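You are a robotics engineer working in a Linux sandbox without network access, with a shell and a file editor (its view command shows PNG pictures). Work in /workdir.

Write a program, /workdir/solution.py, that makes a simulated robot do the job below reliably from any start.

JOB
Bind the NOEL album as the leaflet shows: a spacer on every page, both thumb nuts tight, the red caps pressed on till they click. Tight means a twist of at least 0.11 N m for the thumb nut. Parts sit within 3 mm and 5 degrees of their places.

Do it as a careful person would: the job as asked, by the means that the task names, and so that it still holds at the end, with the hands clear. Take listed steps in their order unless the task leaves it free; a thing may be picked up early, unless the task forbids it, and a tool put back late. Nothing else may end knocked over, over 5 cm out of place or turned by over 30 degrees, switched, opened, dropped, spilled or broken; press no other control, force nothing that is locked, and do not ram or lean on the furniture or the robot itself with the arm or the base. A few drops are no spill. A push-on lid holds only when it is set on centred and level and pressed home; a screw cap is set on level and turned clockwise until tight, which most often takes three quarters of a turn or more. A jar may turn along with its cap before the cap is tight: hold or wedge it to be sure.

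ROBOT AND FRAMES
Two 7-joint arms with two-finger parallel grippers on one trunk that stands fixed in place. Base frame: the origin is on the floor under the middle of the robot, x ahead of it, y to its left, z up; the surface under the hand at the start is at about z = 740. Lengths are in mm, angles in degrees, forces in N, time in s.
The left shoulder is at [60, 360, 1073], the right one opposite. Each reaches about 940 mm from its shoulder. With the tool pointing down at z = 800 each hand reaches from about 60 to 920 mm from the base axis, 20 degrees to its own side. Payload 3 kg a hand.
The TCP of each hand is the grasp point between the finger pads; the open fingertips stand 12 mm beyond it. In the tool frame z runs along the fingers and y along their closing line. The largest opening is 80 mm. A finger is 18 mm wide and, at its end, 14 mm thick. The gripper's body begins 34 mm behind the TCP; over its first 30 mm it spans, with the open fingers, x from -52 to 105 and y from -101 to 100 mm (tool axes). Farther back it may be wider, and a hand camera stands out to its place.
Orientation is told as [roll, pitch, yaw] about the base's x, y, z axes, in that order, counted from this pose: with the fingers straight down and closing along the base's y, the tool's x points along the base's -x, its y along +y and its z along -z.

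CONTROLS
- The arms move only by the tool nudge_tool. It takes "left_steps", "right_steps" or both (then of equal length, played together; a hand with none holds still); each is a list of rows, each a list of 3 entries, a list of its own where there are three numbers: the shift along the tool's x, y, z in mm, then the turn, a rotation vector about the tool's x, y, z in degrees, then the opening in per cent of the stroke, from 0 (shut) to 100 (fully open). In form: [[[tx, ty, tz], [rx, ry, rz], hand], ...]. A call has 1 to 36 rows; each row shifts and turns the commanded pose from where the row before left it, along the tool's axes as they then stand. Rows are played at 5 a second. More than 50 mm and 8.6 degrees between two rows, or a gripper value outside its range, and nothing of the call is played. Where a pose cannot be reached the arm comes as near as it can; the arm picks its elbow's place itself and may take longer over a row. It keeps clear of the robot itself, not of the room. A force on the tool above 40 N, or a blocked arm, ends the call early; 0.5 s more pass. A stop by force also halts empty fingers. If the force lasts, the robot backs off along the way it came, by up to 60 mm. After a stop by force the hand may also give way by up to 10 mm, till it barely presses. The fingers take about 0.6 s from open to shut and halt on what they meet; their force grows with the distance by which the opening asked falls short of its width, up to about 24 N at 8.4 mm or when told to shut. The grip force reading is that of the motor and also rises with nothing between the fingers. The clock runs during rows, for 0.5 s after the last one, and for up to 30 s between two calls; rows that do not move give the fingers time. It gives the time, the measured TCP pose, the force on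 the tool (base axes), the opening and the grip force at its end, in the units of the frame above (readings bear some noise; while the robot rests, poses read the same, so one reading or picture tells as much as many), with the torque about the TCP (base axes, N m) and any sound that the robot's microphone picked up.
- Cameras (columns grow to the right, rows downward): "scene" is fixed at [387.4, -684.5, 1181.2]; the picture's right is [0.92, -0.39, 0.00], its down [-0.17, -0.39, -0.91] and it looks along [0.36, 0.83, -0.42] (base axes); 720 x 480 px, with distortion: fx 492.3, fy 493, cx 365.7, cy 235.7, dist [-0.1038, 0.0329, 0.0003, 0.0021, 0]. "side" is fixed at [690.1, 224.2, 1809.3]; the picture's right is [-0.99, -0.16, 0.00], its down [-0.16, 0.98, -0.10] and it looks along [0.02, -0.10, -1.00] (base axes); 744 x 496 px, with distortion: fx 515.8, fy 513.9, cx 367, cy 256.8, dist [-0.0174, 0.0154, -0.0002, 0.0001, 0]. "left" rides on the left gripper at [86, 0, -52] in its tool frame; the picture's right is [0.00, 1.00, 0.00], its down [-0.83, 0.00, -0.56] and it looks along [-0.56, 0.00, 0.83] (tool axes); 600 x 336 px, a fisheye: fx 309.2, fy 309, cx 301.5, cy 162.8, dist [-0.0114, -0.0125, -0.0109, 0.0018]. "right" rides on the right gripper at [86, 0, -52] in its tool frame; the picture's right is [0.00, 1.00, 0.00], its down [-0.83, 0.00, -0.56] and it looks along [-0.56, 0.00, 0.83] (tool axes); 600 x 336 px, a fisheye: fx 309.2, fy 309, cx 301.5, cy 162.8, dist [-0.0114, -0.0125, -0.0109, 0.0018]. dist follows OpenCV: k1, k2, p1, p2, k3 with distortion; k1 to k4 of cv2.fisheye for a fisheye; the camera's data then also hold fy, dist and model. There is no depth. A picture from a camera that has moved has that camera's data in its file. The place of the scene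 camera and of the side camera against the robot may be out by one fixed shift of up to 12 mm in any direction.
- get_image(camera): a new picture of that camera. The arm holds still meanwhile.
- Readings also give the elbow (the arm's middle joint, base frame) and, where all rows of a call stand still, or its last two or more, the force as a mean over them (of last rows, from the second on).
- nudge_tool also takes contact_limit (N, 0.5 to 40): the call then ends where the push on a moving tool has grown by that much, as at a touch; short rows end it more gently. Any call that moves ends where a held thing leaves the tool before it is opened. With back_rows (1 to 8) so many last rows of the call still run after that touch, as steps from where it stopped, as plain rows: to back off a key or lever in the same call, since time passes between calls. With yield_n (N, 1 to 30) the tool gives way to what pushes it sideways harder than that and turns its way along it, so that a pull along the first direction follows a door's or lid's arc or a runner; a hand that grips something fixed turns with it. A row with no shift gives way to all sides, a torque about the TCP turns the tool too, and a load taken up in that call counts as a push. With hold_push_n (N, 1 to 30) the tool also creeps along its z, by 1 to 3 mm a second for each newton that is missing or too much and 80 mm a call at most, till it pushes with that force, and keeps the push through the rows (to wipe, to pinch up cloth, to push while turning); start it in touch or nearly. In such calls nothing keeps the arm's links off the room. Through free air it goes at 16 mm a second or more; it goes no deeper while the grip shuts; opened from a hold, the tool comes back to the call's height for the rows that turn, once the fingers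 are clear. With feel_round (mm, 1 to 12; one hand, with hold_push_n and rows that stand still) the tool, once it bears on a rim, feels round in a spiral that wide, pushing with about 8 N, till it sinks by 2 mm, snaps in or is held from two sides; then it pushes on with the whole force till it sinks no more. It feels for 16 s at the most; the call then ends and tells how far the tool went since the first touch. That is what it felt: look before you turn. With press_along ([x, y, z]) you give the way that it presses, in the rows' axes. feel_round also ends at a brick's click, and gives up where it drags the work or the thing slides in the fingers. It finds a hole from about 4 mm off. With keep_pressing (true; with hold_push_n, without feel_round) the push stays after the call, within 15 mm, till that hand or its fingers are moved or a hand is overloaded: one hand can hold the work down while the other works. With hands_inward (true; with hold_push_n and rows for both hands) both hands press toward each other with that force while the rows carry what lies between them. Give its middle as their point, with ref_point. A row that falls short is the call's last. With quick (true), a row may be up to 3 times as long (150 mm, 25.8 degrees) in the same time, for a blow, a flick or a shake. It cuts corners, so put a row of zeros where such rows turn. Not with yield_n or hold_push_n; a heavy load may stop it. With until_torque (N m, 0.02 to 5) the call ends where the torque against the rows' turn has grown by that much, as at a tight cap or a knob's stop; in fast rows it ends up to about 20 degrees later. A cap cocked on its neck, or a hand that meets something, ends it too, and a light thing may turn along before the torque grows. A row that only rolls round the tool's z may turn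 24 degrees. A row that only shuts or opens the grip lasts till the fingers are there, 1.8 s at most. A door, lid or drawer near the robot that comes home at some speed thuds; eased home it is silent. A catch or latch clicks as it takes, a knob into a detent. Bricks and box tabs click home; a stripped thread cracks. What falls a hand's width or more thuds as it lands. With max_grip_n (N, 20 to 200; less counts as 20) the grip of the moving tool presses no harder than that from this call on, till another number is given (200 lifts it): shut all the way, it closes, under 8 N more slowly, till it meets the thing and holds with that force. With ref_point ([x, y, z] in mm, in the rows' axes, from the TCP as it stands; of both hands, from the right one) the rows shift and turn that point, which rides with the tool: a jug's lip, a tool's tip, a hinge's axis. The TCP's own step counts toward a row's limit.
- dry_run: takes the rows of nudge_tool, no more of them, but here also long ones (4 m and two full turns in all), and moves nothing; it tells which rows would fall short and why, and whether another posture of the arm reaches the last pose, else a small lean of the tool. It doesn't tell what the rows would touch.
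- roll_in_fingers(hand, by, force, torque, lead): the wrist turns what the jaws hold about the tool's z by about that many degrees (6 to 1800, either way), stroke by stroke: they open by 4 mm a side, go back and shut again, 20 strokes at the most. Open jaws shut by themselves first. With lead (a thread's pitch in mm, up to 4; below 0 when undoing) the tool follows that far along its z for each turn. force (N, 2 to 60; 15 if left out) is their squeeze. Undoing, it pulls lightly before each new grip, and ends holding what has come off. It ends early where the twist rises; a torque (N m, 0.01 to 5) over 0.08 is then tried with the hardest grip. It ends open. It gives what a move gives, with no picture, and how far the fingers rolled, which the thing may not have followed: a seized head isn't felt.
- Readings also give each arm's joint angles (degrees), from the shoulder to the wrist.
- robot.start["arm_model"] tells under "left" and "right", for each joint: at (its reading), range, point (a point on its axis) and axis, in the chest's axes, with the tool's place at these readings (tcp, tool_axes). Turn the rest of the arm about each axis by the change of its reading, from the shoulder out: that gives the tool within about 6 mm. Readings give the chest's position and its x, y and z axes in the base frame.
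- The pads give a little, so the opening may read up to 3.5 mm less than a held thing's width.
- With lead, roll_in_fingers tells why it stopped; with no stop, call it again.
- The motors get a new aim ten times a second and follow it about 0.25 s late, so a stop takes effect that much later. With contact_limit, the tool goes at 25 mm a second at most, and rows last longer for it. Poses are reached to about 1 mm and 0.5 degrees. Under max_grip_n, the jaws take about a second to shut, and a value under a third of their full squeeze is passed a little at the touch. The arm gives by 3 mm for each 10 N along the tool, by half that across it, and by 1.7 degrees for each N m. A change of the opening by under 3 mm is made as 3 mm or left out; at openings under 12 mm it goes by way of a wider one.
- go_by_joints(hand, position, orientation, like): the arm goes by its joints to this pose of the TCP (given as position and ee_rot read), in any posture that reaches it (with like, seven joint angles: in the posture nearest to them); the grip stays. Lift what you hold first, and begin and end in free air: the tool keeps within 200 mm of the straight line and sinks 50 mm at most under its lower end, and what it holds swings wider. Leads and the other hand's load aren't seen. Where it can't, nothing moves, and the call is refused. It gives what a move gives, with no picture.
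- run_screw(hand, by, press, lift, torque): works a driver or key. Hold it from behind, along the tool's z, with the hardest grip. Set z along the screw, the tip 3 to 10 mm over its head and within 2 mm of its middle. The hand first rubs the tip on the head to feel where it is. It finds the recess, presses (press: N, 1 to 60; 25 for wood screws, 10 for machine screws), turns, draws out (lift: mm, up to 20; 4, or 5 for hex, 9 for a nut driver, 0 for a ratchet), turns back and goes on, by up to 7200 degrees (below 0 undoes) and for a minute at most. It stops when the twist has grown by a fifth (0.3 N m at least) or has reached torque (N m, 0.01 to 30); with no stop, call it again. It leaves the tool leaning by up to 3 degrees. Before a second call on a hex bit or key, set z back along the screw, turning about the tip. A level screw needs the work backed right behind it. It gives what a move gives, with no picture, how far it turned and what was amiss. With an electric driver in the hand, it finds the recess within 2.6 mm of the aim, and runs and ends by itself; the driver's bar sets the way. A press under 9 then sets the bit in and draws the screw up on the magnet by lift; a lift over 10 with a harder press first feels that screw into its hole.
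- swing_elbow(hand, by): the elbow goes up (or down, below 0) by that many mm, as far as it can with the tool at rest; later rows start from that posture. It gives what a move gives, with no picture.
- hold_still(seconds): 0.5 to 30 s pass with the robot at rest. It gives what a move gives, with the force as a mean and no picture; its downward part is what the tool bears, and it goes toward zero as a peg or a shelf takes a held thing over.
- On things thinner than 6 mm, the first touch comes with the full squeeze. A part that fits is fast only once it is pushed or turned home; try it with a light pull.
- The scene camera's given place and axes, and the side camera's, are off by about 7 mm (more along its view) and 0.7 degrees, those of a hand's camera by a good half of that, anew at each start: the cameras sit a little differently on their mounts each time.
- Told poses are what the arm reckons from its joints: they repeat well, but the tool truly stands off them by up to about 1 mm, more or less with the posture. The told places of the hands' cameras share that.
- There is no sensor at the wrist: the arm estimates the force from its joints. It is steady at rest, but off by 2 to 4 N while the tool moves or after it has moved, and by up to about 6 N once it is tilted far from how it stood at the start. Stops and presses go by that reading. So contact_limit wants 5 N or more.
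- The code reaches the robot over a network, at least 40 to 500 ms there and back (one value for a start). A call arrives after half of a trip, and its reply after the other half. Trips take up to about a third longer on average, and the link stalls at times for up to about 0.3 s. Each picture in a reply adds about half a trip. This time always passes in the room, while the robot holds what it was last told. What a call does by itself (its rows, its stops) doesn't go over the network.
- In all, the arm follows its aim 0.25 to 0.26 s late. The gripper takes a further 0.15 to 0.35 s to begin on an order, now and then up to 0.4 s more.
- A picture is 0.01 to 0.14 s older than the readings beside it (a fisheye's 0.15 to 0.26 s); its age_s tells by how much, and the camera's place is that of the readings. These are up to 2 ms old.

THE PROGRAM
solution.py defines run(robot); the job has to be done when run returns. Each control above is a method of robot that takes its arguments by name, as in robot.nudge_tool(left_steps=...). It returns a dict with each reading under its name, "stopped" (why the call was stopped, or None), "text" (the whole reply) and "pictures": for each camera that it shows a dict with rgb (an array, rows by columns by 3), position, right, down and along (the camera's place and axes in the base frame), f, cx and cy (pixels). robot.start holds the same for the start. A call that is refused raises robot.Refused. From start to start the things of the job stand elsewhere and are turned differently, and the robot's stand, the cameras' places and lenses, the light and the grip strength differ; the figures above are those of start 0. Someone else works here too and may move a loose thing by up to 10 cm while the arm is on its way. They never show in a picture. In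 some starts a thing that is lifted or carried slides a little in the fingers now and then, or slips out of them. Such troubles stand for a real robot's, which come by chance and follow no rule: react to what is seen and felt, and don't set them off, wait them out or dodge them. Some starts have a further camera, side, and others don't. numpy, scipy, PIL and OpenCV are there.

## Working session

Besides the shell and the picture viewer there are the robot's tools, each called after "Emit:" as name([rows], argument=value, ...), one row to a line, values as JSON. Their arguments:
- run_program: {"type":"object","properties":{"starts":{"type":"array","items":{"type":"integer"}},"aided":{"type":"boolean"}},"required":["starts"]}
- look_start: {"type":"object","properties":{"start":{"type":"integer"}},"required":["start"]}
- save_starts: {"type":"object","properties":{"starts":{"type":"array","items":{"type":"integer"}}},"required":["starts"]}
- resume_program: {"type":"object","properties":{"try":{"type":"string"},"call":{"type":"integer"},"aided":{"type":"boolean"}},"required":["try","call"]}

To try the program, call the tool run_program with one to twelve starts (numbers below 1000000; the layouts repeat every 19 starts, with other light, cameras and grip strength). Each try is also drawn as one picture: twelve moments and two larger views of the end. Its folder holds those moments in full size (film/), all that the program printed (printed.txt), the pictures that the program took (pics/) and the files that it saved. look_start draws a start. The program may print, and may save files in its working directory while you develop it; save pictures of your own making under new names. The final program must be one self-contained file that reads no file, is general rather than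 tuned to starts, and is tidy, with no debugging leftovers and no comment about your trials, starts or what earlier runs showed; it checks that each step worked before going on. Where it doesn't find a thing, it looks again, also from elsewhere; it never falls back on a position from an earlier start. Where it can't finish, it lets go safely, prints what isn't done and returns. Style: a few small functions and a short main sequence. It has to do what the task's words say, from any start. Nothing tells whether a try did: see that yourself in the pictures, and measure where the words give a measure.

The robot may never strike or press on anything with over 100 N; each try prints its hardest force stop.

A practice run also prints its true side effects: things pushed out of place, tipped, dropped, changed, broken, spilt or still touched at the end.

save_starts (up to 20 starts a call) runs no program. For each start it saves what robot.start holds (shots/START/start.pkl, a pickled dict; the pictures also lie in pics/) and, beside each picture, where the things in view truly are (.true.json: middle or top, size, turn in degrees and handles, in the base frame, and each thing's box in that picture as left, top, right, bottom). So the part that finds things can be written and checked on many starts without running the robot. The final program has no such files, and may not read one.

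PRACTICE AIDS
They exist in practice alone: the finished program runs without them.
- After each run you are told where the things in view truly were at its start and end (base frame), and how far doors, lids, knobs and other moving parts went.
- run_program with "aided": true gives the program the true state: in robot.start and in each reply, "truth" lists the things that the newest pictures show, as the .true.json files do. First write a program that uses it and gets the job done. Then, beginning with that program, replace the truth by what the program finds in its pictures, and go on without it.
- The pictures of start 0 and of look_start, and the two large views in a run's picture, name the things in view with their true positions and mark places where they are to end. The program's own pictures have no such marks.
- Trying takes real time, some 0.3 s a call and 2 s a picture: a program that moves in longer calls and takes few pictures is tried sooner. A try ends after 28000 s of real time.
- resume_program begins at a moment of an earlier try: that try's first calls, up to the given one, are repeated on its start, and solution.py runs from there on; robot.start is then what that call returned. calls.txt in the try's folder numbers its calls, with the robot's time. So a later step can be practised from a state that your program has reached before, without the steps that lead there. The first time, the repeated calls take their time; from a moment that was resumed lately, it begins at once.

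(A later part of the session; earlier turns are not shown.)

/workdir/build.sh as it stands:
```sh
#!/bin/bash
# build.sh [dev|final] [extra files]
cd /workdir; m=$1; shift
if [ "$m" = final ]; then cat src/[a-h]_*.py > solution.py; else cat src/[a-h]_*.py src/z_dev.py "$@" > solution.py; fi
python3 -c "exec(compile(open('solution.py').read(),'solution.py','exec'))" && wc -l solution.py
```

```bash
cd /workdir; cat src/b_vision.py; (timeout 280 python3 t36.py 150 | tail -5) & (timeout 280 python3 t38.py 150 | tail -12); wait
```

```text
# ------------------------------------------------------------------ seeing

class View:
    """A picture of a hand camera, with the poses of that camera and of its tool."""

    def __init__(self, picture, camera, tool, width):
        self.lens = picture
        self.rgb = picture["rgb"].astype(np.float32)
        self.camera, self.tool, self.gradients = camera, tool, {}
        rows, columns = self.rgb.shape[:2]
        self.clear = np.zeros((rows, columns), np.uint8)
        cv2.circle(self.clear, (columns // 2, rows // 2), int(1.02 * picture["f"]), 1, -1)
        self.clear[:2] = self.clear[-2:] = self.clear[:, :2] = self.clear[:, -2:] = 0
        for side in (-1, 1):
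            for xs, ys, zs in (((-10, 10), (-0.5, 15.5), (-9, 13)), ((-13, 13), (7, 29), (-45, -8))):
                self.hide(tool, xs, side * np.add(ys, width / 2), zs)

    def hide(self, pose, xs, ys, zs):
        """Leave out what a box covers."""
        points = list(itertools.product(np.linspace(*xs, 8), np.linspace(*ys, 4), zs))
        cv2.fillConvexPoly(self.clear, cv2.convexHull(self.project(carry(pose, points)).astype(np.int32)), 0)

    def without(self, boxes):
        """A copy that leaves out what some boxes cover, each given as a pose and its extent."""
        view = copy.copy(self)
        view.clear = self.clear.copy()
        for pose, extent in boxes:
            view.hide(pose, *extent)
        return view

    def bend(self, angle):
        return angle * (1 + sum(k * angle ** (2 * i + 2) for i, k in enumerate(self.lens["dist"])))

    def project(self, points, camera=None):
        q = carry(inv(self.camera if camera is None else camera), points)
        r = np.hypot(q[..., 0], q[..., 1]) + 1e-9
        scale = self.bend(np.minimum(np.arctan2(r, q[..., 2]), 1.3)) / r
        return np.stack([self.lens["f"] * scale * q[..., 0] + self.lens["cx"],
                         self.lens["fy"] * scale * q[..., 1] + self.lens["cy"]], -1)

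    def onto(self, pixels, height):
        """The points at a height that these pixels show."""
        xy = (np.asarray(pixels, float) - [self.lens["cx"], self.lens["cy"]]) / [self.lens["f"], self.lens["fy"]]
        bent = angle = norm(xy, axis=-1, keepdims=True) + 1e-9
        for _ in range(6):
            angle = angle * bent / self.bend(angle)
        rays = np.concatenate([xy / bent * np.sin(angle), np.cos(angle)], -1) @ self.camera[:3, :3].T
        return self.camera[:3, 3] + rays * (height - self.camera[2, 3]) / rays[..., 2:]

    def sample(self, image, pixels, how=cv2.INTER_LINEAR):
        pixels = pixels.astype(np.float32)
        return cv2.remap(image, pixels[..., 0], pixels[..., 1], how)

    def sees(self, pixels):
        return self.sample(self.clear, np.atleast_3d(pixels.T).T, cv2.INTER_NEAREST).reshape(pixels.shape[:-1]) > 0

    def plan(self, pose, half, res):
        """The picture laid onto the xy plane of pose: image, where it is valid, and its points."""
        x, y = np.meshgrid(*[np.arange(-int(h / res), int(h / res) + 1) * res for h in half], indexing="ij")
        points = carry(pose, np.stack([x, y, 0 * x], -1))
        pixels = self.project(points)
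        spread = res * self.lens["f"] / abs(self.camera[2, 3] - pose[2, 3])
        rgb = cv2.GaussianBlur(self.rgb, (0, 0), 0.35 * spread) if spread > 1.5 else self.rgb
        return self.sample(rgb, pixels), self.sees(pixels), points

    def eye(self, pose):
        return carry(inv(pose), self.camera[:3, 3])

    def contrast(self, blur):
        """Colour gradients along columns and rows, relative to the brightness nearby."""
        if blur not in self.gradients:
            smooth = cv2.GaussianBlur(self.rgb, (0, 0), blur)
            level = cv2.GaussianBlur(self.rgb.mean(2), (0, 0), 5)[..., None] + 25
            self.gradients[blur] = [np.gradient(smooth, axis=axis) / level for axis in (1, 0)]
        return self.gradients[blur]


def edge_pixels(view, edges, pose):
    """Where edge points lie in the picture, and their normals there."""
    pixels = view.project(carry(pose, edges[:, :3]))
    along = view.project(carry(pose, edges[:, :3] + 0.1 * edges[:, 3:])) - pixels
    along /= norm(along, axis=1, keepdims=True) + 1e-9
    return pixels, along[:, ::-1] * [1, -1]


def edge_strength(view, contrast, pixels, normals):
    """The colour step across the normals, less a part of the step along them."""
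    gu, gv = (view.sample(g, pixels) for g in contrast)
    nu, nv = normals[..., :1], normals[..., 1:]
    return np.maximum(norm(gu * nu + gv * nv, axis=-1) - 0.7 * norm(gu * nv - gv * nu, axis=-1), 0)


def search(view, model, pose, reach, count=5):
    """Of the poses within reach (six bounds, in the part's axes), those most backed by edges."""
    edges = model(view.eye(pose))
    pixels, normals = edge_pixels(view, edges, pose)
    near = view.sees(pixels)
    if near.sum() < 12:
        return [pose]
    keep = np.flatnonzero(near)[::1 + near.sum() // 260]
    points, normals, contrast = edges[keep, :3], normals[keep], view.contrast(1.5)
    grain = 3.0 * norm(view.eye(pose)) / view.lens["f"]
    strides = [grain] * 3 + [np.degrees(grain / np.percentile(norm(points, axis=1), 70))] * 3
    axes = [np.linspace(-r, r, 2 * int(np.ceil(r / s)) + 1) for r, s in zip(reach, strides)]
    shifts, scores = np.array(list(itertools.product(*axes[:3]))), []
    for turn in itertools.product(*axes[3:]):
        pixels = view.project(carry(pose, carry(spin(*turn), points) + shifts[:, None]))
        strength = edge_strength(view, contrast, pixels, normals) * view.sees(pixels)
        scores.append((strength / (strength + 0.03)).mean(1))
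    scores = np.array(scores).T.reshape([len(axis) for axis in axes])
    tops = np.argwhere(scores == ndimage.maximum_filter(scores, 3))
    tops = tops[np.argsort(-scores[tuple(tops.T)])[:count]]
    return [pose @ step([axis[i] for axis, i in zip(axes, top)]) for top in tops]


def refine(views, model, pose, doubt):
    """Pull a pose onto the edges nearby. Gives it with the share of the edges that agree."""
    start, offsets = pose, np.arange(-7, 7.1, 0.25)
    contrasts = [view.contrast(0.9) for view in views]
    prior = np.diag(1 / np.square(doubt))
    for blur in (2.5, 1.8, 1.2, 0.8, 0.6):
        slopes, peaks = [], []
        for view, contrast in zip(views, contrasts):
            edges = model(view.eye(pose))
            edges = edges[view.sees(view.project(carry(pose, edges[:, :3])))]
            if len(edges) < 12:
                return start, 0.0
            pixels, normals = edge_pixels(view, edges, pose)
            moved = [view.project(carry(pose @ step(d), edges[:, :3])) - pixels for d in 0.01 * np.eye(6)]
            slopes.append(np.stack([(m * normals).sum(1) for m in moved], 1) / 0.01)
            s = edge_strength(view, contrast, pixels[:, None] + offsets[:, None] * normals[:, None], normals[:, None])
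            s = ndimage.gaussian_filter1d(s, 1.5, axis=1)
            peaks.append((s == ndimage.maximum_filter1d(s, 7, axis=1)) * s ** 2 / (s ** 2 + 0.025 ** 2))
        slopes, peaks, change = np.vstack(slopes), np.vstack(peaks), np.zeros(6)
        for _ in range(8):
            pull = peaks * np.exp(-0.5 * ((offsets - (slopes @ change)[:, None]) / blur) ** 2)
            total = pull.sum(1)
            weight, target = total / (total + 0.25), pull @ offsets / (total + 1e-9)
            change = np.linalg.solve(slopes.T @ (weight[:, None] * slopes) / 4 + prior,
                                     slopes.T @ (weight * target) / 4 - prior @ six_of(inv(start) @ pose))
        pose = pose @ step(change)
    agree = peaks * np.exp(-0.5 * (offsets - (slopes @ change)[:, None]) ** 2)
    return pose, float(agree.max(1).mean())


def fit(view, model, pose, reach, doubt):
    return max((refine([view], model, guess, doubt) for guess in search(view, model, pose, reach)),
               key=lambda result: result[1])


def blueness(image):
    return np.log((image[..., 2] + 8) / (image[..., 0] + 8))


def colour_gains(view, pose):
    """The gains that take a camera's colour cast off the board, which fills most of the plan round pose."""
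    image, valid, _ = view.plan(pose, (110, 110), 2)
    colours = image[valid][np.argsort(blueness(image[valid]))]
    gains = BLUE / np.median(colours[len(colours) * 3 // 5:len(colours) * 4 // 5], 0)
    return gains / gains.mean()


def crossings(view, pose):
    """Points near pose where two lines of the board's grid cross; pose gives their direction."""
    res = 0.5
    image, valid, points = view.plan(pose, (110, 110), res)
    grey = np.log(image.sum(2) + 10)
    across = -ndimage.gaussian_filter(grey, (1.6, 8), order=(2, 0))
    along = -ndimage.gaussian_filter(grey, (8, 1.6), order=(0, 2))
    bare = ndimage.minimum_filter(valid & (blueness(cv2.blur(image, (5, 5))) > 0.05), 25, mode="constant")
    both = np.minimum(across, along)
    found = []
    for i, j in np.argwhere((both == ndimage.maximum_filter(both, 31)) & (both > 0.003) & bare):
        peak = [(a - c) / (2 * (a - 2 * b + c) - 1e-9) for a, b, c in (across[i - 1:i + 2, j], along[i, j - 1:j + 2])]
        if max(np.abs(peak)) < 1.5:
            found.append(points[i, j] + pose[:3, :2] @ peak * res)
    return np.array(found).reshape(-1, 3)


def features(image, part):
    """What a flat part is told by. One that fell may lie in shadow or on the album, so hues count more."""
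    if not part.fallen:
        return image
    logs = np.log(image + 10)
    own = np.exp(-(norm(np.diff(logs - np.log(np.add(part.colour, 10))), axis=2) / 0.1) ** 2)
    return np.dstack([logs - 0.8 * logs.mean(2, keepdims=True), own * (part.name == "spacer")]).astype(np.float32)


def match(view, part, centre, yaws, count):
    """Rough poses of a flat part near centre, best first, with their likeness to its sketch."""
    res = 2.0 if part.photo or not part.holes else 1.5
    template = features(cv2.GaussianBlur(sketch(part, res, 7 if part.holes else 14), (0, 0), 0.7), part)
    image, valid, points = view.plan(frame(centre), (290, 290), res)
    image[~valid] = np.median(image[valid], 0) if valid.any() else 0
    image = features(image, part)
    size, middle = image.shape[0], (np.array(template.shape[:2]) - 1) / 2
    found = []
    for yaw in yaws:
        turn = cv2.getRotationMatrix2D(((size - 1) / 2,) * 2, -yaw, 1)
        turned = cv2.warpAffine(image, turn, (size, size), borderMode=cv2.BORDER_REPLICATE)
        for flip in (0, 180):
            likeness = cv2.matchTemplate(turned, template[::-1, ::-1].copy() if flip else template, cv2.TM_CCOEFF_NORMED)
            for _ in range(count + 1):
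                _, best, _, (j, i) = cv2.minMaxLoc(likeness)
                cv2.circle(likeness, (j, i), int(20 / res), -1, -1)
                x, y = (np.array([i, j]) + middle - (size - 1) / 2) * res
                found.append((best, frame(centre, yaw) @ shift(x, y) @ spin(z=flip)))
    kept = []
    for likeness, pose in sorted(found, key=lambda f: -f[0]):
        if all(norm(pose[:2, 3] - other[:2, 3]) > 22 for _, other in kept):
            kept.append((likeness, pose))
        if len(kept) == count:
            break
    return [(likeness, pose @ shift(-part.middle)) for likeness, pose in kept]


def tints(view, part, pose, rim=0.0):
    """The fine changes of colour on a flat part's face and a rim round it, at 0.5 mm a cell."""
    half = np.ptp(part.ends) / 2 - 2 + rim, part.half - 2 + rim
    image, valid, _ = view.plan(pose @ shift(part.middle), half, 0.5)
    valid = ndimage.binary_erosion(valid, iterations=3, border_value=1)[..., None].astype(np.float32)
    tint = np.diff(np.log(image + 10), axis=2) * valid
    fine, broad = (ndimage.gaussian_filter(tint, (s, s, 0)) / (ndimage.gaussian_filter(valid, (s, s, 0)) + 1e-6) for s in (1.2, 6))
    return np.tanh((fine - broad) / 0.06) * valid


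def trace(view, part, pose, reach, depth=0.0):
    """The pose within reach at which a flat part's pattern best matches the picture, and how well."""
    middle = shift(part.middle)
    stages = [(reach, [spin(z=turn) for turn in np.arange(-reach, reach + 1, 2) / 2]),
              (2 + depth, [shift(z=z) for z in np.arange(-depth, depth + 0.1, 0.25)]),
              (2, [spin(z=turn) for turn in np.linspace(-0.6, 0.6, 5)])]
    for rim, changes in stages:
        poses = [pose @ middle @ change @ inv(middle) for change in changes]
        scores = np.array([cv2.matchTemplate(tints(view, part, p, rim), part.pattern, cv2.TM_CCOEFF_NORMED) for p in poses])
        best = scores.max((1, 2)).argmax()
        peak = np.maximum(scores[best] - 0.9 * scores.max(), 0) + 1e-12
        pose = poses[best] @ shift(*np.array(ndimage.center_of_mass(peak)) / 2 - rim)
    return pose, scores.max()


def roundness(image):
    """How much of a circle of edges, as wide as a nut or cap, lies round each cell of a plan at 1 mm a cell."""
    gx, gy = np.gradient(cv2.GaussianBlur(np.log(image + 15), (0, 0), 0.9), axis=(0, 1))
    arcs = []
    for x, y in ring((0, 0), 1, 0, 24)[:12, :2].tolist():
        strength = np.maximum(norm(gx * x + gy * y, axis=2) - norm(gy * x - gx * y, axis=2), 0)
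        strength /= strength + 0.015
        arcs += [np.max([np.roll(strength, (round(r * x), round(r * y)), (0, 1)) for r in radii], 0)
                 for radii in ((6.5, 7.5, 8.5), (-6.5, -7.5, -8.5))]
    return cv2.GaussianBlur(np.mean(arcs, 0), (0, 0), 0.8)
Counter({'ok': 80, 'relay ok': 61, 'drag relay ok': 5, 'drag ok': 4}) 5
Counter({'relay relay ok': 82, 'relay ok': 32, 'ok': 22, 'relay relay relay ok': 8, 'NONE': 6}) 26
5 cap (np.int64(35), np.int64(180), 19) ['NONE'] [812. -60. 758.] 3
83 thumb nut (np.int64(35), np.int64(0), 134) ['NONE'] [860. -22. 746.] 2
91 cap (np.int64(35), np.int64(0), -59) ['NONE'] [852. -58. 746.] 1
109 cap (np.int64(35), np.int64(90), 55) ['NONE'] [823. -89. 751.] 1
121 thumb nut (np.int64(35), np.int64(90), -146) ['NONE'] [852.  33. 746.] 1
145 thumb nut (np.int64(35), np.int64(90), 98) ['NONE'] [859.  65. 746.] 1
```

```bash
cd /workdir; ./build.sh dev
```

```text
1925 solution.py
```

Emit:
run_program(starts=[76,78,81,88,89,90,91,92,93,94])

```text
start 76: the program ran to its end; ended at 3652 s after 1457 calls; force stops 0; side effects: none; picture: runs/029_start76/film.png
truly, at the start (base frame, mm): album page middle [840.0, 420.0, 756.0], turned -90.0 degrees; spacer strip middle [680.0, 225.0, 755.0], turned -90.0 degrees; album page middle [840.0, -140.0, 756.0], turned -90.0 degrees; spacer strip middle [680.0, 165.0, 755.0], turned -90.0 degrees; album page middle [750.0, 405.0, 756.0], turned -90.0 degrees; spacer strip middle [680.0, 105.0, 755.0], turned -90.0 degrees; album page middle [750.0, -125.0, 756.0], turned -90.0 degrees; spacer strip middle [680.0, 45.0, 755.0], turned -90.0 degrees; plaid front cover middle [655.0, 385.0, 758.0], turned -90.0 degrees; label plate middle [655.0,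 -70.0, 754.0], turned -90.0 degrees; thumb nut middle [692.0, -297.0, 748.0], turned 28.0 degrees; brad cap middle [575.0, -187.0, 744.0], turned 163.0 degrees; thumb nut middle [579.0, -289.0, 746.0], turned -10.0 degrees; brad cap middle [724.0, -5.0, 750.0], turned -113.0 degrees; project board middle [750.0, 135.0, 746.0], turned -90.0 degrees; album back cover middle [810.0, 135.0, 765.0], turned -90.0 degrees
truly, at the end (base frame, mm): album page middle [810.0, 134.0, 752.0], turned -90.0 degrees; spacer strip middle [808.0, 236.0, 753.0], turned -90.0 degrees; album page middle [810.0, 150.0, 759.0], turned -90.0 degrees; spacer strip middle [810.0, 236.0, 760.0], turned -90.0 degrees; album page middle [809.0, 166.0, 765.0], turned -90.0 degrees; spacer strip middle [809.0, 236.0, 766.0], turned -90.0 degrees; album page middle [809.0, 182.0, 771.0], turned -90.0 degrees; spacer strip middle [809.0, 236.0, 773.0], turned -91.0 degrees; plaid front cover middle [808.0, 198.0, 780.0], turned -91.0 degrees; label plate middle [808.0, 183.0, 779.0], turned -91.0 degrees; thumb nut middle [788.0, 236.0, 784.0], turned 121.0 degrees; brad cap middle [808.0, 204.0, 785.0], turned 105.0 degrees; thumb nut middle [830.0, 236.0, 784.0], turned 49.0 degrees; brad cap middle [803.0, 162.0, 787.0], turned -156.0 degrees; tea towel middle [922.0, -445.0, 761.0], its own corners [[1002.0, -554.0, 748.0], [925.0, -531.0, 748.0], [803.0, -363.0, 741.0], [987.0, -478.0, 773.0]], 20% lying open; project board middle [749.0, 132.0, 746.0], turned -90.0 degrees
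[182] Mishap: the page N did not come up with the fingers
[305] Mishap: the thumb nut slid in the fingers
[680] Mishap: the cap is not on its pin
[734] Mishap: the cap was not found
[817] Mishap: the cap was not found
[993] Mishap: the cap was not found
[1043] Mishap: the cap was not found
[1177] Mishap: the cap was not found
[1225] Mishap: the cap was not found
[1273] Mishap: the cap was not found
[1381] Mishap: the cap was not found
[1454] Mishap: the cap was not found
[1457] Not done: cap

start 78: the program ran to its end; ended at 1167 s after 627 calls; force stops 0; side effects: none; picture: runs/029_start78/film.png
truly, at the start (base frame, mm): album page middle [840.0, 420.0, 756.0], turned -90.0 degrees; spacer strip middle [680.0, 225.0, 755.0], turned -90.0 degrees; album page middle [840.0, -140.0, 756.0], turned -90.0 degrees; spacer strip middle [680.0, 165.0, 755.0], turned -90.0 degrees; album page middle [750.0, 405.0, 756.0], turned -90.0 degrees; spacer strip middle [680.0, 105.0, 755.0], turned -90.0 degrees; album page middle [750.0, -125.0, 756.0], turned -90.0 degrees; spacer strip middle [680.0, 45.0, 755.0], turned -90.0 degrees; plaid front cover middle [655.0, 385.0, 758.0], turned -90.0 degrees; label plate middle [655.0, -70.0, 754.0], turned -90.0 degrees; thumb nut middle [588.0, -264.0, 746.0], turned -70.0 degrees; brad cap middle [654.0, -179.0, 750.0], turned -54.0 degrees; thumb nut middle [595.0, -309.0, 746.0], turned -139.0 degrees; brad cap middle [712.0, -252.0, 750.0], turned 81.0 degrees; project board middle [750.0, 135.0, 746.0], turned -90.0 degrees; album back cover middle [810.0, 135.0, 765.0], turned -90.0 degrees
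truly, at the end (base frame, mm): album page middle [811.0, 138.0, 752.0], turned -90.0 degrees; spacer strip middle [811.0, 240.0, 753.0], turned -90.0 degrees; album page middle [810.0, 154.0, 759.0], turned -90.0 degrees; spacer strip middle [811.0, 240.0, 760.0], turned -90.0 degrees; album page middle [811.0, 171.0, 765.0], turned -90.0 degrees; spacer strip middle [811.0, 241.0, 766.0], turned -90.0 degrees; album page middle [811.0, 187.0, 771.0], turned -91.0 degrees; spacer strip middle [811.0, 241.0, 773.0], turned -91.0 degrees; plaid front cover middle [810.0, 203.0, 780.0], turned -91.0 degrees; label plate middle [809.0, 188.0, 779.0], turned -91.0 degrees; thumb nut middle [831.0, 241.0, 784.0], turned 35.0 degrees; brad cap middle [810.0, 167.0, 785.0], turned -55.0 degrees; thumb nut middle [789.0, 241.0, 784.0], turned -14.0 degrees; brad cap middle [810.0, 209.0, 785.0], turned 16.0 degrees; tea towel middle [922.0, -445.0, 761.0], its own corners [[1003.0, -554.0, 748.0], [925.0, -531.0, 748.0], [803.0, -363.0, 741.0], [987.0, -478.0, 773.0]], 20% lying open; project board middle [750.0, 136.0, 746.0], turned -90.0 degrees
[584] Mishap: stopped in row 11 (left hand): the held thing left the tool; the commanded pose is now the measured one
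[627] The album is bound.

start 81: the program ran to its end; ended at 1974 s after 1093 calls; force stops 0; side effects: none; picture: runs/029_start81/film.png
truly, at the start (base frame, mm): album page middle [840.0, 270.0, 756.0], turned -90.0 degrees; spacer strip middle [680.0, 75.0, 755.0], turned -90.0 degrees; album page middle [840.0, -290.0, 756.0], turned -90.0 degrees; spacer strip middle [680.0, 15.0, 755.0], turned -90.0 degrees; album page middle [750.0, 255.0, 756.0], turned -90.0 degrees; spacer strip middle [680.0, -45.0, 755.0], turned -90.0 degrees; album page middle [750.0, -275.0, 756.0], turned -90.0 degrees; spacer strip middle [680.0, -105.0, 755.0], turned -90.0 degrees; plaid front cover middle [655.0, 235.0, 758.0], turned -90.0 degrees; label plate middle [655.0, -220.0, 754.0], turned -90.0 degrees; thumb nut middle [575.0, -321.0, 746.0], turned -147.0 degrees; brad cap middle [737.0, -408.0, 750.0], turned 127.0 degrees; thumb nut middle [698.0, -383.0, 752.0], turned 36.0 degrees; brad cap middle [695.0, -202.0, 750.0], turned 145.0 degrees; project board middle [750.0, -15.0, 746.0], turned -90.0 degrees; album back cover middle [810.0, -15.0, 765.0], turned -90.0 degrees
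truly, at the end (base frame, mm): album page middle [807.0, -10.0, 752.0], turned -90.0 degrees; spacer strip middle [806.0, 92.0, 753.0], turned -90.0 degrees; album page middle [806.0, 6.0, 759.0], turned -90.0 degrees; spacer strip middle [807.0, 92.0, 760.0], turned -90.0 degrees; album page middle [807.0, 22.0, 765.0], turned -90.0 degrees; spacer strip middle [807.0, 92.0, 766.0], turned -90.0 degrees; album page middle [806.0, 38.0, 771.0], turned -90.0 degrees; spacer strip middle [807.0, 91.0, 773.0], turned -90.0 degrees; plaid front cover middle [806.0, 54.0, 780.0], turned -90.0 degrees; label plate middle [805.0, 38.0, 779.0], turned 90.0 degrees; thumb nut middle [828.0, 92.0, 784.0], turned -126.0 degrees; brad cap middle [806.0, 60.0, 785.0], turned 53.0 degrees; thumb nut middle [786.0, 92.0, 784.0], turned 117.0 degrees; brad cap middle [805.0, 18.0, 785.0], turned 80.0 degrees; tea towel middle [922.0, -595.0, 761.0], its own corners [[1002.0, -704.0, 748.0], [925.0, -681.0, 748.0], [803.0, -514.0, 741.0], [987.0, -628.0, 773.0]], 20% lying open
[666] Mishap: the label did not go onto its pins
[724] Mishap: the label did not go onto its pins
[741] Mishap: stopped in row 10 (left hand): the held thing left the tool; the commanded pose is now the measured one
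[824] Mishap: the label did not go onto its pins
[883] Mishap: the label did not go onto its pins
[946] Mishap: the label did not go onto its pins
[1093] The album is bound.

start 88: the program ran to its end; ended at 1378 s after 658 calls; force stops 0; side effects: none; picture: runs/029_start88/film.png
truly, at the start (base frame, mm): album page middle [840.0, 320.0, 756.0], turned -90.0 degrees; spacer strip middle [680.0, 125.0, 755.0], turned -90.0 degrees; album page middle [840.0, -240.0, 756.0], turned -90.0 degrees; spacer strip middle [680.0, 65.0, 755.0], turned -90.0 degrees; album page middle [750.0, 305.0, 756.0], turned -90.0 degrees; spacer strip middle [680.0, 5.0, 755.0], turned -90.0 degrees; album page middle [750.0, -225.0, 756.0], turned -90.0 degrees; spacer strip middle [680.0, -55.0, 755.0], turned -90.0 degrees; plaid front cover middle [655.0, 285.0, 758.0], turned -90.0 degrees; label plate middle [655.0, -170.0, 754.0], turned -90.0 degrees; thumb nut middle [643.0, -308.0, 752.0], turned -13.0 degrees; brad cap middle [817.0, -112.0, 750.0], turned 63.0 degrees; thumb nut middle [733.0, -56.0, 752.0], turned -172.0 degrees; brad cap middle [574.0, -392.0, 744.0], turned 54.0 degrees; project board middle [750.0, 35.0, 746.0], turned -90.0 degrees; album back cover middle [810.0, 35.0, 765.0], turned -90.0 degrees
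truly, at the end (base frame, mm): album page middle [810.0, 35.0, 752.0], turned -90.0 degrees; spacer strip middle [810.0, 137.0, 753.0], turned -90.0 degrees; album page middle [810.0, 51.0, 759.0], turned -89.0 degrees; spacer strip middle [810.0, 137.0, 760.0], turned -89.0 degrees; album page middle [810.0, 67.0, 765.0], turned -89.0 degrees; spacer strip middle [810.0, 137.0, 766.0], turned -90.0 degrees; album page middle [810.0, 83.0, 771.0], turned -90.0 degrees; spacer strip middle [809.0, 137.0, 773.0], turned -91.0 degrees; plaid front cover middle [809.0, 99.0, 780.0], turned -91.0 degrees; label plate middle [808.0, 84.0, 779.0], turned -91.0 degrees; thumb nut middle [830.0, 137.0, 784.0], turned 74.0 degrees; brad cap middle [809.0, 105.0, 785.0], turned 1.0 degrees; thumb nut middle [788.0, 137.0, 784.0], turned -58.0 degrees; brad cap middle [808.0, 63.0, 785.0], turned -14.0 degrees; tea towel middle [922.0, -545.0, 761.0], its own corners [[1003.0, -654.0, 748.0], [925.0, -631.0, 748.0], [803.0, -463.0, 741.0], [987.0, -578.0, 773.0]], 20% lying open
[154] Mishap: stopped in row 6 (left hand): the held thing left the tool; the commanded pose is now the measured one
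[624] Mishap: the cap slid in the fingers
[658] The album is bound.

start 89: the program ran to its end; ended at 1186 s after 669 calls; force stops 0; side effects: none; picture: runs/029_start89/film.png
truly, at the start (base frame, mm): album page middle [840.0, 320.0, 756.0], turned -90.0 degrees; spacer strip middle [680.0, 125.0, 755.0], turned -90.0 degrees; album page middle [840.0, -240.0, 756.0], turned -90.0 degrees; spacer strip middle [680.0, 65.0, 755.0], turned -90.0 degrees; album page middle [750.0, 305.0, 756.0], turned -90.0 degrees; spacer strip middle [680.0, 5.0, 755.0], turned -90.0 degrees; album page middle [750.0, -225.0, 756.0], turned -90.0 degrees; spacer strip middle [680.0, -55.0, 755.0], turned -90.0 degrees; plaid front cover middle [655.0, 285.0, 758.0], turned -90.0 degrees; label plate middle [655.0, -170.0, 754.0], turned -90.0 degrees; thumb nut middle [610.0, -355.0, 752.0], turned 38.0 degrees; brad cap middle [676.0, -226.0, 750.0], turned -37.0 degrees; thumb nut middle [653.0, -381.0, 752.0], turned 40.0 degrees; brad cap middle [602.0, -293.0, 750.0], turned 101.0 degrees; project board middle [750.0, 35.0, 746.0], turned -90.0 degrees; album back cover middle [810.0, 35.0, 765.0], turned -90.0 degrees
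truly, at the end (base frame, mm): album page middle [807.0, 39.0, 752.0], turned -90.0 degrees; spacer strip middle [806.0, 141.0, 753.0], turned -90.0 degrees; album page middle [807.0, 55.0, 759.0], turned -90.0 degrees; spacer strip middle [807.0, 141.0, 760.0], turned -90.0 degrees; album page middle [807.0, 71.0, 765.0], turned -90.0 degrees; spacer strip middle [807.0, 141.0, 766.0], turned -90.0 degrees; album page middle [806.0, 87.0, 771.0], turned -91.0 degrees; spacer strip middle [807.0, 140.0, 773.0], turned -91.0 degrees; plaid front cover middle [805.0, 102.0, 780.0], turned -92.0 degrees; label plate middle [804.0, 88.0, 779.0], turned -92.0 degrees; thumb nut middle [786.0, 140.0, 784.0], turned 103.0 degrees; brad cap middle [805.0, 108.0, 785.0], turned -98.0 degrees; thumb nut middle [828.0, 140.0, 784.0], turned 104.0 degrees; brad cap middle [804.0, 66.0, 785.0], turned 30.0 degrees; tea towel middle [922.0, -545.0, 761.0], its own corners [[1003.0, -654.0, 748.0], [925.0, -631.0, 748.0], [803.0, -463.0, 741.0], [987.0, -578.0, 773.0]], 20% lying open
[669] The album is bound.

start 90: the program ran to its end; ended at 553 s after 286 calls; force stops 5, the hardest at 52 N; side effects: gift towel was pushed out of place; alb cover is still touched; alb nut1 is still touched; picture: runs/029_start90/film.png
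truly, at the start (base frame, mm): album page middle [840.0, 370.0, 756.0], turned -90.0 degrees; spacer strip middle [680.0, 175.0, 755.0], turned -90.0 degrees; album page middle [840.0, -190.0, 756.0], turned -90.0 degrees; spacer strip middle [680.0, 115.0, 755.0], turned -90.0 degrees; album page middle [750.0, 355.0, 756.0], turned -90.0 degrees; spacer strip middle [680.0, 55.0, 755.0], turned -90.0 degrees; album page middle [750.0, -175.0, 756.0], turned -90.0 degrees; spacer strip middle [680.0, -5.0, 755.0], turned -90.0 degrees; plaid front cover middle [655.0, 335.0, 758.0], turned -90.0 degrees; label plate middle [655.0, -120.0, 754.0], turned -90.0 degrees; thumb nut middle [784.0, -320.0, 752.0], turned 72.0 degrees; brad cap middle [580.0, -280.0, 744.0], turned -135.0 degrees; thumb nut middle [775.0, -67.0, 752.0], turned 103.0 degrees; brad cap middle [733.0, -285.0, 750.0], turned -155.0 degrees; project board middle [750.0, 85.0, 746.0], turned -90.0 degrees; album back cover middle [810.0, 85.0, 765.0], turned -90.0 degrees
truly, at the end (base frame, mm): album page middle [801.0, -173.0, 757.0], turned -91.0 degrees; spacer strip middle [803.0, -71.0, 757.0], turned -91.0 degrees; album page middle [800.0, -157.0, 763.0], turned -92.0 degrees; spacer strip middle [803.0, -71.0, 763.0], turned -92.0 degrees; album page middle [801.0, -141.0, 769.0], turned -92.0 degrees; spacer strip middle [803.0, -71.0, 769.0], turned -92.0 degrees; album page middle [801.0, -125.0, 775.0], turned -92.0 degrees; spacer strip middle [803.0, -71.0, 776.0], turned -92.0 degrees; plaid front cover middle [801.0, -109.0, 784.0], turned -93.0 degrees; label plate middle [638.0, -367.0, 754.0], turned -93.0 degrees; thumb nut middle [756.0, -574.0, 752.0], turned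 69.0 degrees; brad cap middle [580.0, -280.0, 744.0], turned -135.0 degrees; thumb nut middle [782.0, -70.0, 791.0], turned 111.0 degrees; brad cap middle [707.0, -536.0, 750.0], turned -159.0 degrees; album back cover middle [802.0, -175.0, 770.0], turned -91.0 degrees; project board middle [745.0, -168.0, 746.0], turned -93.0 degrees
[266] Mishap: the thumb nut slid in the fingers
[268] Mishap: the left hand fell short of its goal
[270] Mishap: stopped in row 3 (left hand): the force on the tool passed its limit at 50 N (the readings are from after the stop); the commanded pose is now the measured one
[272] Mishap: the left hand fell short of its goal
[274] Mishap: stopped in row 3 (left hand): the force on the tool passed its limit at 49 N (the readings are from after the stop); the commanded pose is now the measured one
[276] Mishap: the left hand fell short of its goal
[278] Mishap: stopped in row 3 (left hand): the force on the tool passed its limit at 52 N (the readings are from after the stop); the commanded pose is now the measured one
[280] Mishap: the left hand fell short of its goal
[282] Mishap: stopped in row 3 (left hand): the force on the tool passed its limit at 51 N (the readings are from after the stop); the commanded pose is now the measured one
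[284] Mishap: the left hand fell short of its goal
[286] Not done: thumb nut, thumb nut, label, cap, cap

start 91: the program ran to its end; ended at 1217 s after 615 calls; force stops 0; side effects: none; picture: runs/029_start91/film.png
truly, at the start (base frame, mm): album page middle [840.0, 320.0, 756.0], turned -90.0 degrees; spacer strip middle [680.0, 125.0, 755.0], turned -90.0 degrees; album page middle [840.0, -240.0, 756.0], turned -90.0 degrees; spacer strip middle [680.0, 65.0, 755.0], turned -90.0 degrees; album page middle [750.0, 305.0, 756.0], turned -90.0 degrees; spacer strip middle [680.0, 5.0, 755.0], turned -90.0 degrees; album page middle [750.0, -225.0, 756.0], turned -90.0 degrees; spacer strip middle [680.0, -55.0, 755.0], turned -90.0 degrees; plaid front cover middle [655.0, 285.0, 758.0], turned -90.0 degrees; label plate middle [655.0, -170.0, 754.0], turned -90.0 degrees; thumb nut middle [754.0, -364.0, 752.0], turned -85.0 degrees; brad cap middle [756.0, -78.0, 750.0], turned -9.0 degrees; thumb nut middle [674.0, -374.0, 752.0], turned 63.0 degrees; brad cap middle [694.0, -114.0, 750.0], turned -59.0 degrees; project board middle [750.0, 35.0, 746.0], turned -90.0 degrees; album back cover middle [810.0, 35.0, 765.0], turned -90.0 degrees
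truly, at the end (base frame, mm): album page middle [808.0, 36.0, 752.0], turned -90.0 degrees; spacer strip middle [808.0, 138.0, 753.0], turned -90.0 degrees; album page middle [809.0, 52.0, 759.0], turned -89.0 degrees; spacer strip middle [808.0, 138.0, 760.0], turned -90.0 degrees; album page middle [809.0, 68.0, 765.0], turned -90.0 degrees; spacer strip middle [808.0, 138.0, 766.0], turned -90.0 degrees; album page middle [808.0, 84.0, 771.0], turned -90.0 degrees; spacer strip middle [808.0, 138.0, 773.0], turned -90.0 degrees; plaid front cover middle [808.0, 100.0, 780.0], turned -91.0 degrees; label plate middle [807.0, 85.0, 779.0], turned -91.0 degrees; thumb nut middle [787.0, 138.0, 784.0], turned 29.0 degrees; brad cap middle [808.0, 106.0, 785.0], turned -70.0 degrees; thumb nut middle [829.0, 138.0, 784.0], turned 27.0 degrees; brad cap middle [807.0, 64.0, 785.0], turned -120.0 degrees; tea towel middle [922.0, -545.0, 761.0], its own corners [[1003.0, -654.0, 748.0], [925.0, -631.0, 748.0], [803.0, -463.0, 741.0], [987.0, -578.0, 773.0]], 20% lying open
[615] The album is bound.

start 92: the program ran to its end; ended at 1225 s after 658 calls; force stops 0; side effects: none; picture: runs/029_start92/film.png
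truly, at the start (base frame, mm): album page middle [840.0, 320.0, 756.0], turned -90.0 degrees; spacer strip middle [680.0, 125.0, 755.0], turned -90.0 degrees; album page middle [840.0, -240.0, 756.0], turned -90.0 degrees; spacer strip middle [680.0, 65.0, 755.0], turned -90.0 degrees; album page middle [750.0, 305.0, 756.0], turned -90.0 degrees; spacer strip middle [680.0, 5.0, 755.0], turned -90.0 degrees; album page middle [750.0, -225.0, 756.0], turned -90.0 degrees; spacer strip middle [680.0, -55.0, 755.0], turned -90.0 degrees; plaid front cover middle [655.0, 285.0, 758.0], turned -90.0 degrees; label plate middle [655.0, -170.0, 754.0], turned -90.0 degrees; thumb nut middle [602.0, -378.0, 752.0], turned -31.0 degrees; brad cap middle [696.0, -152.0, 750.0], turned 20.0 degrees; thumb nut middle [730.0, -129.0, 752.0], turned -91.0 degrees; brad cap middle [740.0, -90.0, 750.0], turned -137.0 degrees; project board middle [750.0, 35.0, 746.0], turned -90.0 degrees; album back cover middle [810.0, 35.0, 765.0], turned -90.0 degrees
truly, at the end (base frame, mm): album page middle [808.0, 39.0, 752.0], turned -90.0 degrees; spacer strip middle [807.0, 142.0, 753.0], turned -90.0 degrees; album page middle [809.0, 56.0, 759.0], turned -88.0 degrees; spacer strip middle [807.0, 142.0, 760.0], turned -90.0 degrees; album page middle [807.0, 72.0, 765.0], turned -90.0 degrees; spacer strip middle [807.0, 142.0, 766.0], turned -91.0 degrees; album page middle [807.0, 88.0, 771.0], turned -90.0 degrees; spacer strip middle [808.0, 141.0, 773.0], turned -90.0 degrees; plaid front cover middle [807.0, 103.0, 780.0], turned -91.0 degrees; label plate middle [807.0, 88.0, 779.0], turned -91.0 degrees; thumb nut middle [828.0, 142.0, 784.0], turned 58.0 degrees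; brad cap middle [806.0, 67.0, 785.0], turned 120.0 degrees; thumb nut middle [786.0, 141.0, 784.0], turned -31.0 degrees; brad cap middle [807.0, 109.0, 785.0], turned 156.0 degrees; tea towel middle [922.0, -545.0, 761.0], its own corners [[1003.0, -654.0, 748.0], [925.0, -631.0, 748.0], [803.0, -463.0, 741.0], [987.0, -578.0, 773.0]], 20% lying open
[658] The album is bound.

start 93: the program ran to its end; ended at 1226 s after 599 calls; force stops 0; side effects: none; picture: runs/029_start93/film.png
truly, at the start (base frame, mm): album page middle [840.0, 320.0, 756.0], turned -90.0 degrees; spacer strip middle [680.0, 125.0, 755.0], turned -90.0 degrees; album page middle [840.0, -240.0, 756.0], turned -90.0 degrees; spacer strip middle [680.0, 65.0, 755.0], turned -90.0 degrees; album page middle [750.0, 305.0, 756.0], turned -90.0 degrees; spacer strip middle [680.0, 5.0, 755.0], turned -90.0 degrees; album page middle [750.0, -225.0, 756.0], turned -90.0 degrees; spacer strip middle [680.0, -55.0, 755.0], turned -90.0 degrees; plaid front cover middle [655.0, 285.0, 758.0], turned -90.0 degrees; label plate middle [655.0, -170.0, 754.0], turned -90.0 degrees; thumb nut middle [762.0, -354.0, 752.0], turned -162.0 degrees; brad cap middle [742.0, -72.0, 750.0], turned 96.0 degrees; thumb nut middle [703.0, -104.0, 752.0], turned 84.0 degrees; brad cap middle [717.0, -412.0, 744.0], turned 83.0 degrees; project board middle [750.0, 35.0, 746.0], turned -90.0 degrees; album back cover middle [810.0, 35.0, 765.0], turned -90.0 degrees
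truly, at the end (base frame, mm): album page middle [807.0, 38.0, 752.0], turned -90.0 degrees; spacer strip middle [806.0, 140.0, 753.0], turned -90.0 degrees; album page middle [809.0, 54.0, 759.0], turned -88.0 degrees; spacer strip middle [806.0, 140.0, 760.0], turned -89.0 degrees; album page middle [807.0, 70.0, 765.0], turned -90.0 degrees; spacer strip middle [806.0, 140.0, 766.0], turned -90.0 degrees; album page middle [805.0, 86.0, 771.0], turned -90.0 degrees; spacer strip middle [805.0, 140.0, 773.0], turned -91.0 degrees; plaid front cover middle [805.0, 102.0, 780.0], turned -91.0 degrees; label plate middle [804.0, 87.0, 779.0], turned -91.0 degrees; thumb nut middle [785.0, 140.0, 784.0], turned -84.0 degrees; brad cap middle [804.0, 66.0, 785.0], turned 56.0 degrees; thumb nut middle [827.0, 140.0, 784.0], turned 144.0 degrees; brad cap middle [805.0, 108.0, 785.0], turned 2.0 degrees; tea towel middle [922.0, -545.0, 761.0], its own corners [[1003.0, -654.0, 748.0], [925.0, -631.0, 748.0], [803.0, -463.0, 741.0], [987.0, -578.0, 773.0]], 20% lying open
[599] The album is bound.

start 94: the program ran to its end; ended at 758 s after 343 calls; force stops 0; side effects: none; picture: runs/029_start94/film.png
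truly, at the start (base frame, mm): album page middle [840.0, 420.0, 756.0], turned -90.0 degrees; spacer strip middle [680.0, 225.0, 755.0], turned -90.0 degrees; album page middle [840.0, -140.0, 756.0], turned -90.0 degrees; spacer strip middle [680.0, 165.0, 755.0], turned -90.0 degrees; album page middle [750.0, 405.0, 756.0], turned -90.0 degrees; spacer strip middle [680.0, 105.0, 755.0], turned -90.0 degrees; album page middle [750.0, -125.0, 756.0], turned -90.0 degrees; spacer strip middle [680.0, 45.0, 755.0], turned -90.0 degrees; plaid front cover middle [655.0, 385.0, 758.0], turned -90.0 degrees; label plate middle [655.0, -70.0, 754.0], turned -90.0 degrees; thumb nut middle [699.0, -246.0, 752.0], turned -110.0 degrees; brad cap middle [668.0, -312.0, 744.0], turned 156.0 degrees; thumb nut middle [583.0, -290.0, 746.0], turned -68.0 degrees; brad cap middle [660.0, -238.0, 750.0], turned 28.0 degrees; project board middle [750.0, 135.0, 746.0], turned -90.0 degrees; album back cover middle [810.0, 135.0, 765.0], turned -90.0 degrees
truly, at the end (base frame, mm): album page middle [801.0, 165.0, 752.0], turned -90.0 degrees; spacer strip middle [800.0, 267.0, 753.0], turned -90.0 degrees; album page middle [804.0, 150.0, 759.0], turned -90.0 degrees; spacer strip middle [665.0, 208.0, 753.0], turned -88.0 degrees; album page middle [742.0, 435.0, 756.0], turned -91.0 degrees; spacer strip middle [659.0, 155.0, 748.0], turned -89.0 degrees; album page middle [737.0, -95.0, 756.0], turned -91.0 degrees; spacer strip middle [669.0, 76.0, 755.0], turned -90.0 degrees; plaid front cover middle [647.0, 416.0, 758.0], turned -91.0 degrees; label plate middle [643.0, -39.0, 754.0], turned -91.0 degrees; thumb nut middle [685.0, -216.0, 752.0], turned -110.0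 degrees; brad cap middle [668.0, -312.0, 744.0], turned 156.0 degrees; thumb nut middle [583.0, -290.0, 746.0], turned -68.0 degrees; brad cap middle [646.0, -207.0, 750.0], turned 27.0 degrees; project board middle [740.0, 165.0, 746.0], turned -91.0 degrees; tea towel middle [922.0, -445.0, 761.0], its own corners [[1002.0, -554.0, 748.0], [925.0, -531.0, 748.0], [803.0, -364.0, 741.0], [987.0, -478.0, 773.0]], 20% lying open
[108] Mishap: the album is not where it was
[124] Mishap: the fingers met something beside the page E
[174] Mishap: there is no way to take the spacer
[190] Mishap: there is no way to take the spacer
[206] Mishap: there is no way to take the spacer
[222] Mishap: there is no way to take the spacer
[238] Mishap: there is no way to take the spacer
[264] Mishap: the album is not where it was
[282] Mishap: the album is not where it was
[300] Mishap: the album is not where it was
[318] Mishap: the album is not where it was
[336] Mishap: the album is not where it was
[343] Not done: spacer, page O, spacer, page N, spacer, front cover, thumb nut, thumb nut, label, cap, cap
```

```bash
cd /workdir; awk -F'[][]' '$2>=245' runs/029_start90/log.txt | cut -c1-190; sed -n 258,272p runs/029_start90/calls.txt | tr '\n' ';'; ls runs/029_start90 | tail -32 | head -12 | tr '\n' ' '
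```

```text
[247]   #73 measure_held [-0.01  0.   -0.26  0.15  0.22 -0.  ] 0.75
[252]   #74 trace [ 0.57  0.41 -2.   -0.3 ] 0.97
[252] screw thumb nut left t=494.5 real=685
[254]   #75 knob thumb nut [773.27 -68.18 746.5    0.    -0.01  -0.  ] was [775.61 -67.53 746.33]
[254] pick thumb nut left 
[260]   #76 measure_held [ 0.25  0.32 -0.    0.   -0.   -0.  ] 0.84
[263]   #77 measure_held [-0.    0.06  0.   -0.   -0.01 -0.  ] 0.71
[263]   #77 trace [ 0.34 -0.48  0.   -0.3 ] 0.74
[266]   #78 measure_held [-2.4  -0.18  0.   -0.   -0.01 -0.  ] 0.68
[266] Mishap: the thumb nut slid in the fingers
[266] recover left 
[267] put left 
[268] Mishap: the left hand fell short of its goal
[268] recover left 
[269] put left 
[270]   stop stopped in row 3 (left hand): the force on the tool passed its limit at 50 N (the readings are from after the 
[270] Mishap: stopped in row 3 (left hand): the force on the tool passed its limit at 50 N (the readings are from after the stop); the commanded pose is now the measured one
[270] recover left 
[271] put left 
[272] Mishap: the left hand fell short of its goal
[272] recover left 
[273] put left 
[274]   stop stopped in row 3 (left hand): the force on the tool passed its limit at 49 N (the readings are from after the 
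[274] Mishap: stopped in row 3 (left hand): the force on the tool passed its limit at 49 N (the readings are from after the stop); the commanded pose is now the measured one
[274] recover left 
[275] put left 
[276] Mishap: the left hand fell short of its goal
[276] recover left 
[277] put left 
[278]   stop stopped in row 3 (left hand): the force on the tool passed its limit at 52 N (the readings are from after the 
[278] Mishap: stopped in row 3 (left hand): the force on the tool passed its limit at 52 N (the readings are from after the stop); the commanded pose is now the measured one
[278] recover left 
[279] put left 
[280] Mishap: the left hand fell short of its goal
[280] recover left 
[281] put left 
[282]   stop stopped in row 3 (left hand): the force on the tool passed its limit at 51 N (the readings are from after the 
[282] Mishap: stopped in row 3 (left hand): the force on the tool passed its limit at 51 N (the readings are from after the stop); the commanded pose is now the measured one
[282] recover left 
[283] put left 
[284] Mishap: the left hand fell short of its goal
[285] put left 
[286]   stop stopped in row 3 (left hand): the force on the tool passed its limit at 52 N (the readings are from after the 
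[286] Not done: thumb nut, thumb nut, label, cap, cap
[286] END 552.7 931
258 507.9 s nudge_tool;259 509.4 s nudge_tool;260 509.9 s get_image;261 512.9 s nudge_tool;262 517.5 s nudge_tool;263 517.9 s get_image;264 520.0 s nudge_tool;265 521.4 s nudge_tool;266 521.9 s get_image;267 523.3 s nudge_tool;268 528.0 s nudge_tool;269 529.2 s nudge_tool;270 530.6 s nudge_tool;271 531.7 s nudge_tool;272 533.5 s nudge_tool;066_pick.pkl 067_hover.pkl 068_thread.pkl 069_check_seat.pkl 070_inspect.pkl 071_pick.pkl 072_hover.pkl 073_thread.pkl 074_check_seat.pkl 075_inspect.pkl 076_pick.pkl 077_hover.pkl 
```

```bash
cd /workdir; awk -F'[][]' '$2>=60 && $2<=175' runs/029_start94/log.txt | grep -v "measure_flat.* 0\.[0-9]*$" | cut -c1-190
```

```text
[60]   #27 measure_held [ 0.   -0.    0.12  0.12  0.01  0.  ] 0.67
[65]   #28 measure_seated [ 0.45  0.86 -6.85 -0.34 -0.41 -0.09] 0.72
[65] stack spacer left t=125.9 real=152
[67] pick spacer left 
[72]   #30 measure_held [-0.09  0.03 -0.11 -0.08 -0.18  0.01] 0.83
[72] thread spacer back cover left 
[74]   #31 measure_held [-0.06  0.05 -0.04 -0.05  0.19  0.  ] 0.75
[74]   #31 follow_album [-0.66 -0.04 -0.1  -0.    0.   -0.01] 0.68
[77]   #32 measure_held [ 0.06 -0.   -0.16 -0.16  0.09 -0.  ] 0.67
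[82]   #33 measure_seated [ 1.02 -0.03 -5.4  -0.03  0.32 -0.12] 0.67
[82] stack page E left t=152.6 real=191
[85] pick page E right 
[90]   #35 measure_held [-2.4   0.01 -1.35  0.17  3.25 -0.18] 0.7
[90] put right 
[92]   #36 measure_held [-0.32  0.57 -2.01 -0.73 -2.29  0.97] 0.71
[100] pick page E left 
[106]   #39 measure_held [ 0.35 -0.13  0.01 -0.07 -0.15  0.07] 0.74
[106] thread page E back cover left 
[108]   #40 measure_held [-0.03 -0.05 -0.08  0.04  0.07  0.04] 0.71
[108]   #40 follow_album [ 3.66 -3.86 -0.13  0.   -0.   -0.01] 0.3
[108]   #40 follow_album [ 3.66 -3.85 -0.13  0.   -0.   -0.01] 0.3
[108] Mishap: the album is not where it was
[108] recover left 
[109] put left 
[111]   #41 measure_held [-0.02  0.03  0.07 -0.03 -0.07 -0.07] 0.74
[116]   #42 follow_board [-17.1  -11.9   -0.41   0.02  -0.01  -0.69] 0.85
[116]   follow_board [737.68 153.   746.     0.     0.   -90.55]
[116] stack page E left t=219.4 real=265
[122] pick page E left 
[124]   stop stopped in row 8 (left hand): the force on the tool changed by as much as was asked; the commanded pose now li
[124] Mishap: the fingers met something beside the page E
[124] recover left 
[128]   #46 follow_board [-13.86   0.2   -0.3    0.01   0.     0.02] 0.95
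[128]   follow_board [738.02 166.85 746.     0.     0.   -90.53]
[128] stack page E left t=243.9 real=294
[134] pick page E left 
[140]   #50 measure_held [ 0.01  0.34  0.13 -0.56 -0.28  0.01] 0.67
[140] put left 
[142]   #51 measure_held [ 0.01  0.05  0.11 -0.61 -0.07 -0.09] 0.67
[143]   stop stopped in row 8 (left hand): the force on the tool changed by as much as was asked; the commanded pose now li
[147] pick page E left 
[152]   #53 measure_held [ 1.18  0.38 -0.56 -0.02 -0.99 -0.24] 0.73
[152] thread page E back cover left 
[154]   #54 measure_held [-0.05 -0.   -0.12 -0.04  0.21 -0.08] 0.72
[154]   #54 follow_album [-1.86 -3.96 -0.03 -0.   -0.    0.  ] 0.31
[154]   #54 follow_album [ 2.29 -7.69  0.11 -0.   -0.   -0.  ] 0.36
[161]   #55 measure_held [ 0.   -0.    0.2  -0.06 -0.11 -0.  ] 0.73
[166]   #56 measure_seated [ 1.02  0.13 -6.66  0.16 -0.21  0.43] 0.81
[166] stack spacer left t=302.1 real=368
[174]   located spacer [657.39 155.67 751.04  -0.14   0.42  90.54] near [667.09 197.73 756.59]
[174] drag spacer left 
[174] Mishap: there is no way to take the spacer
[174] recover left 
```

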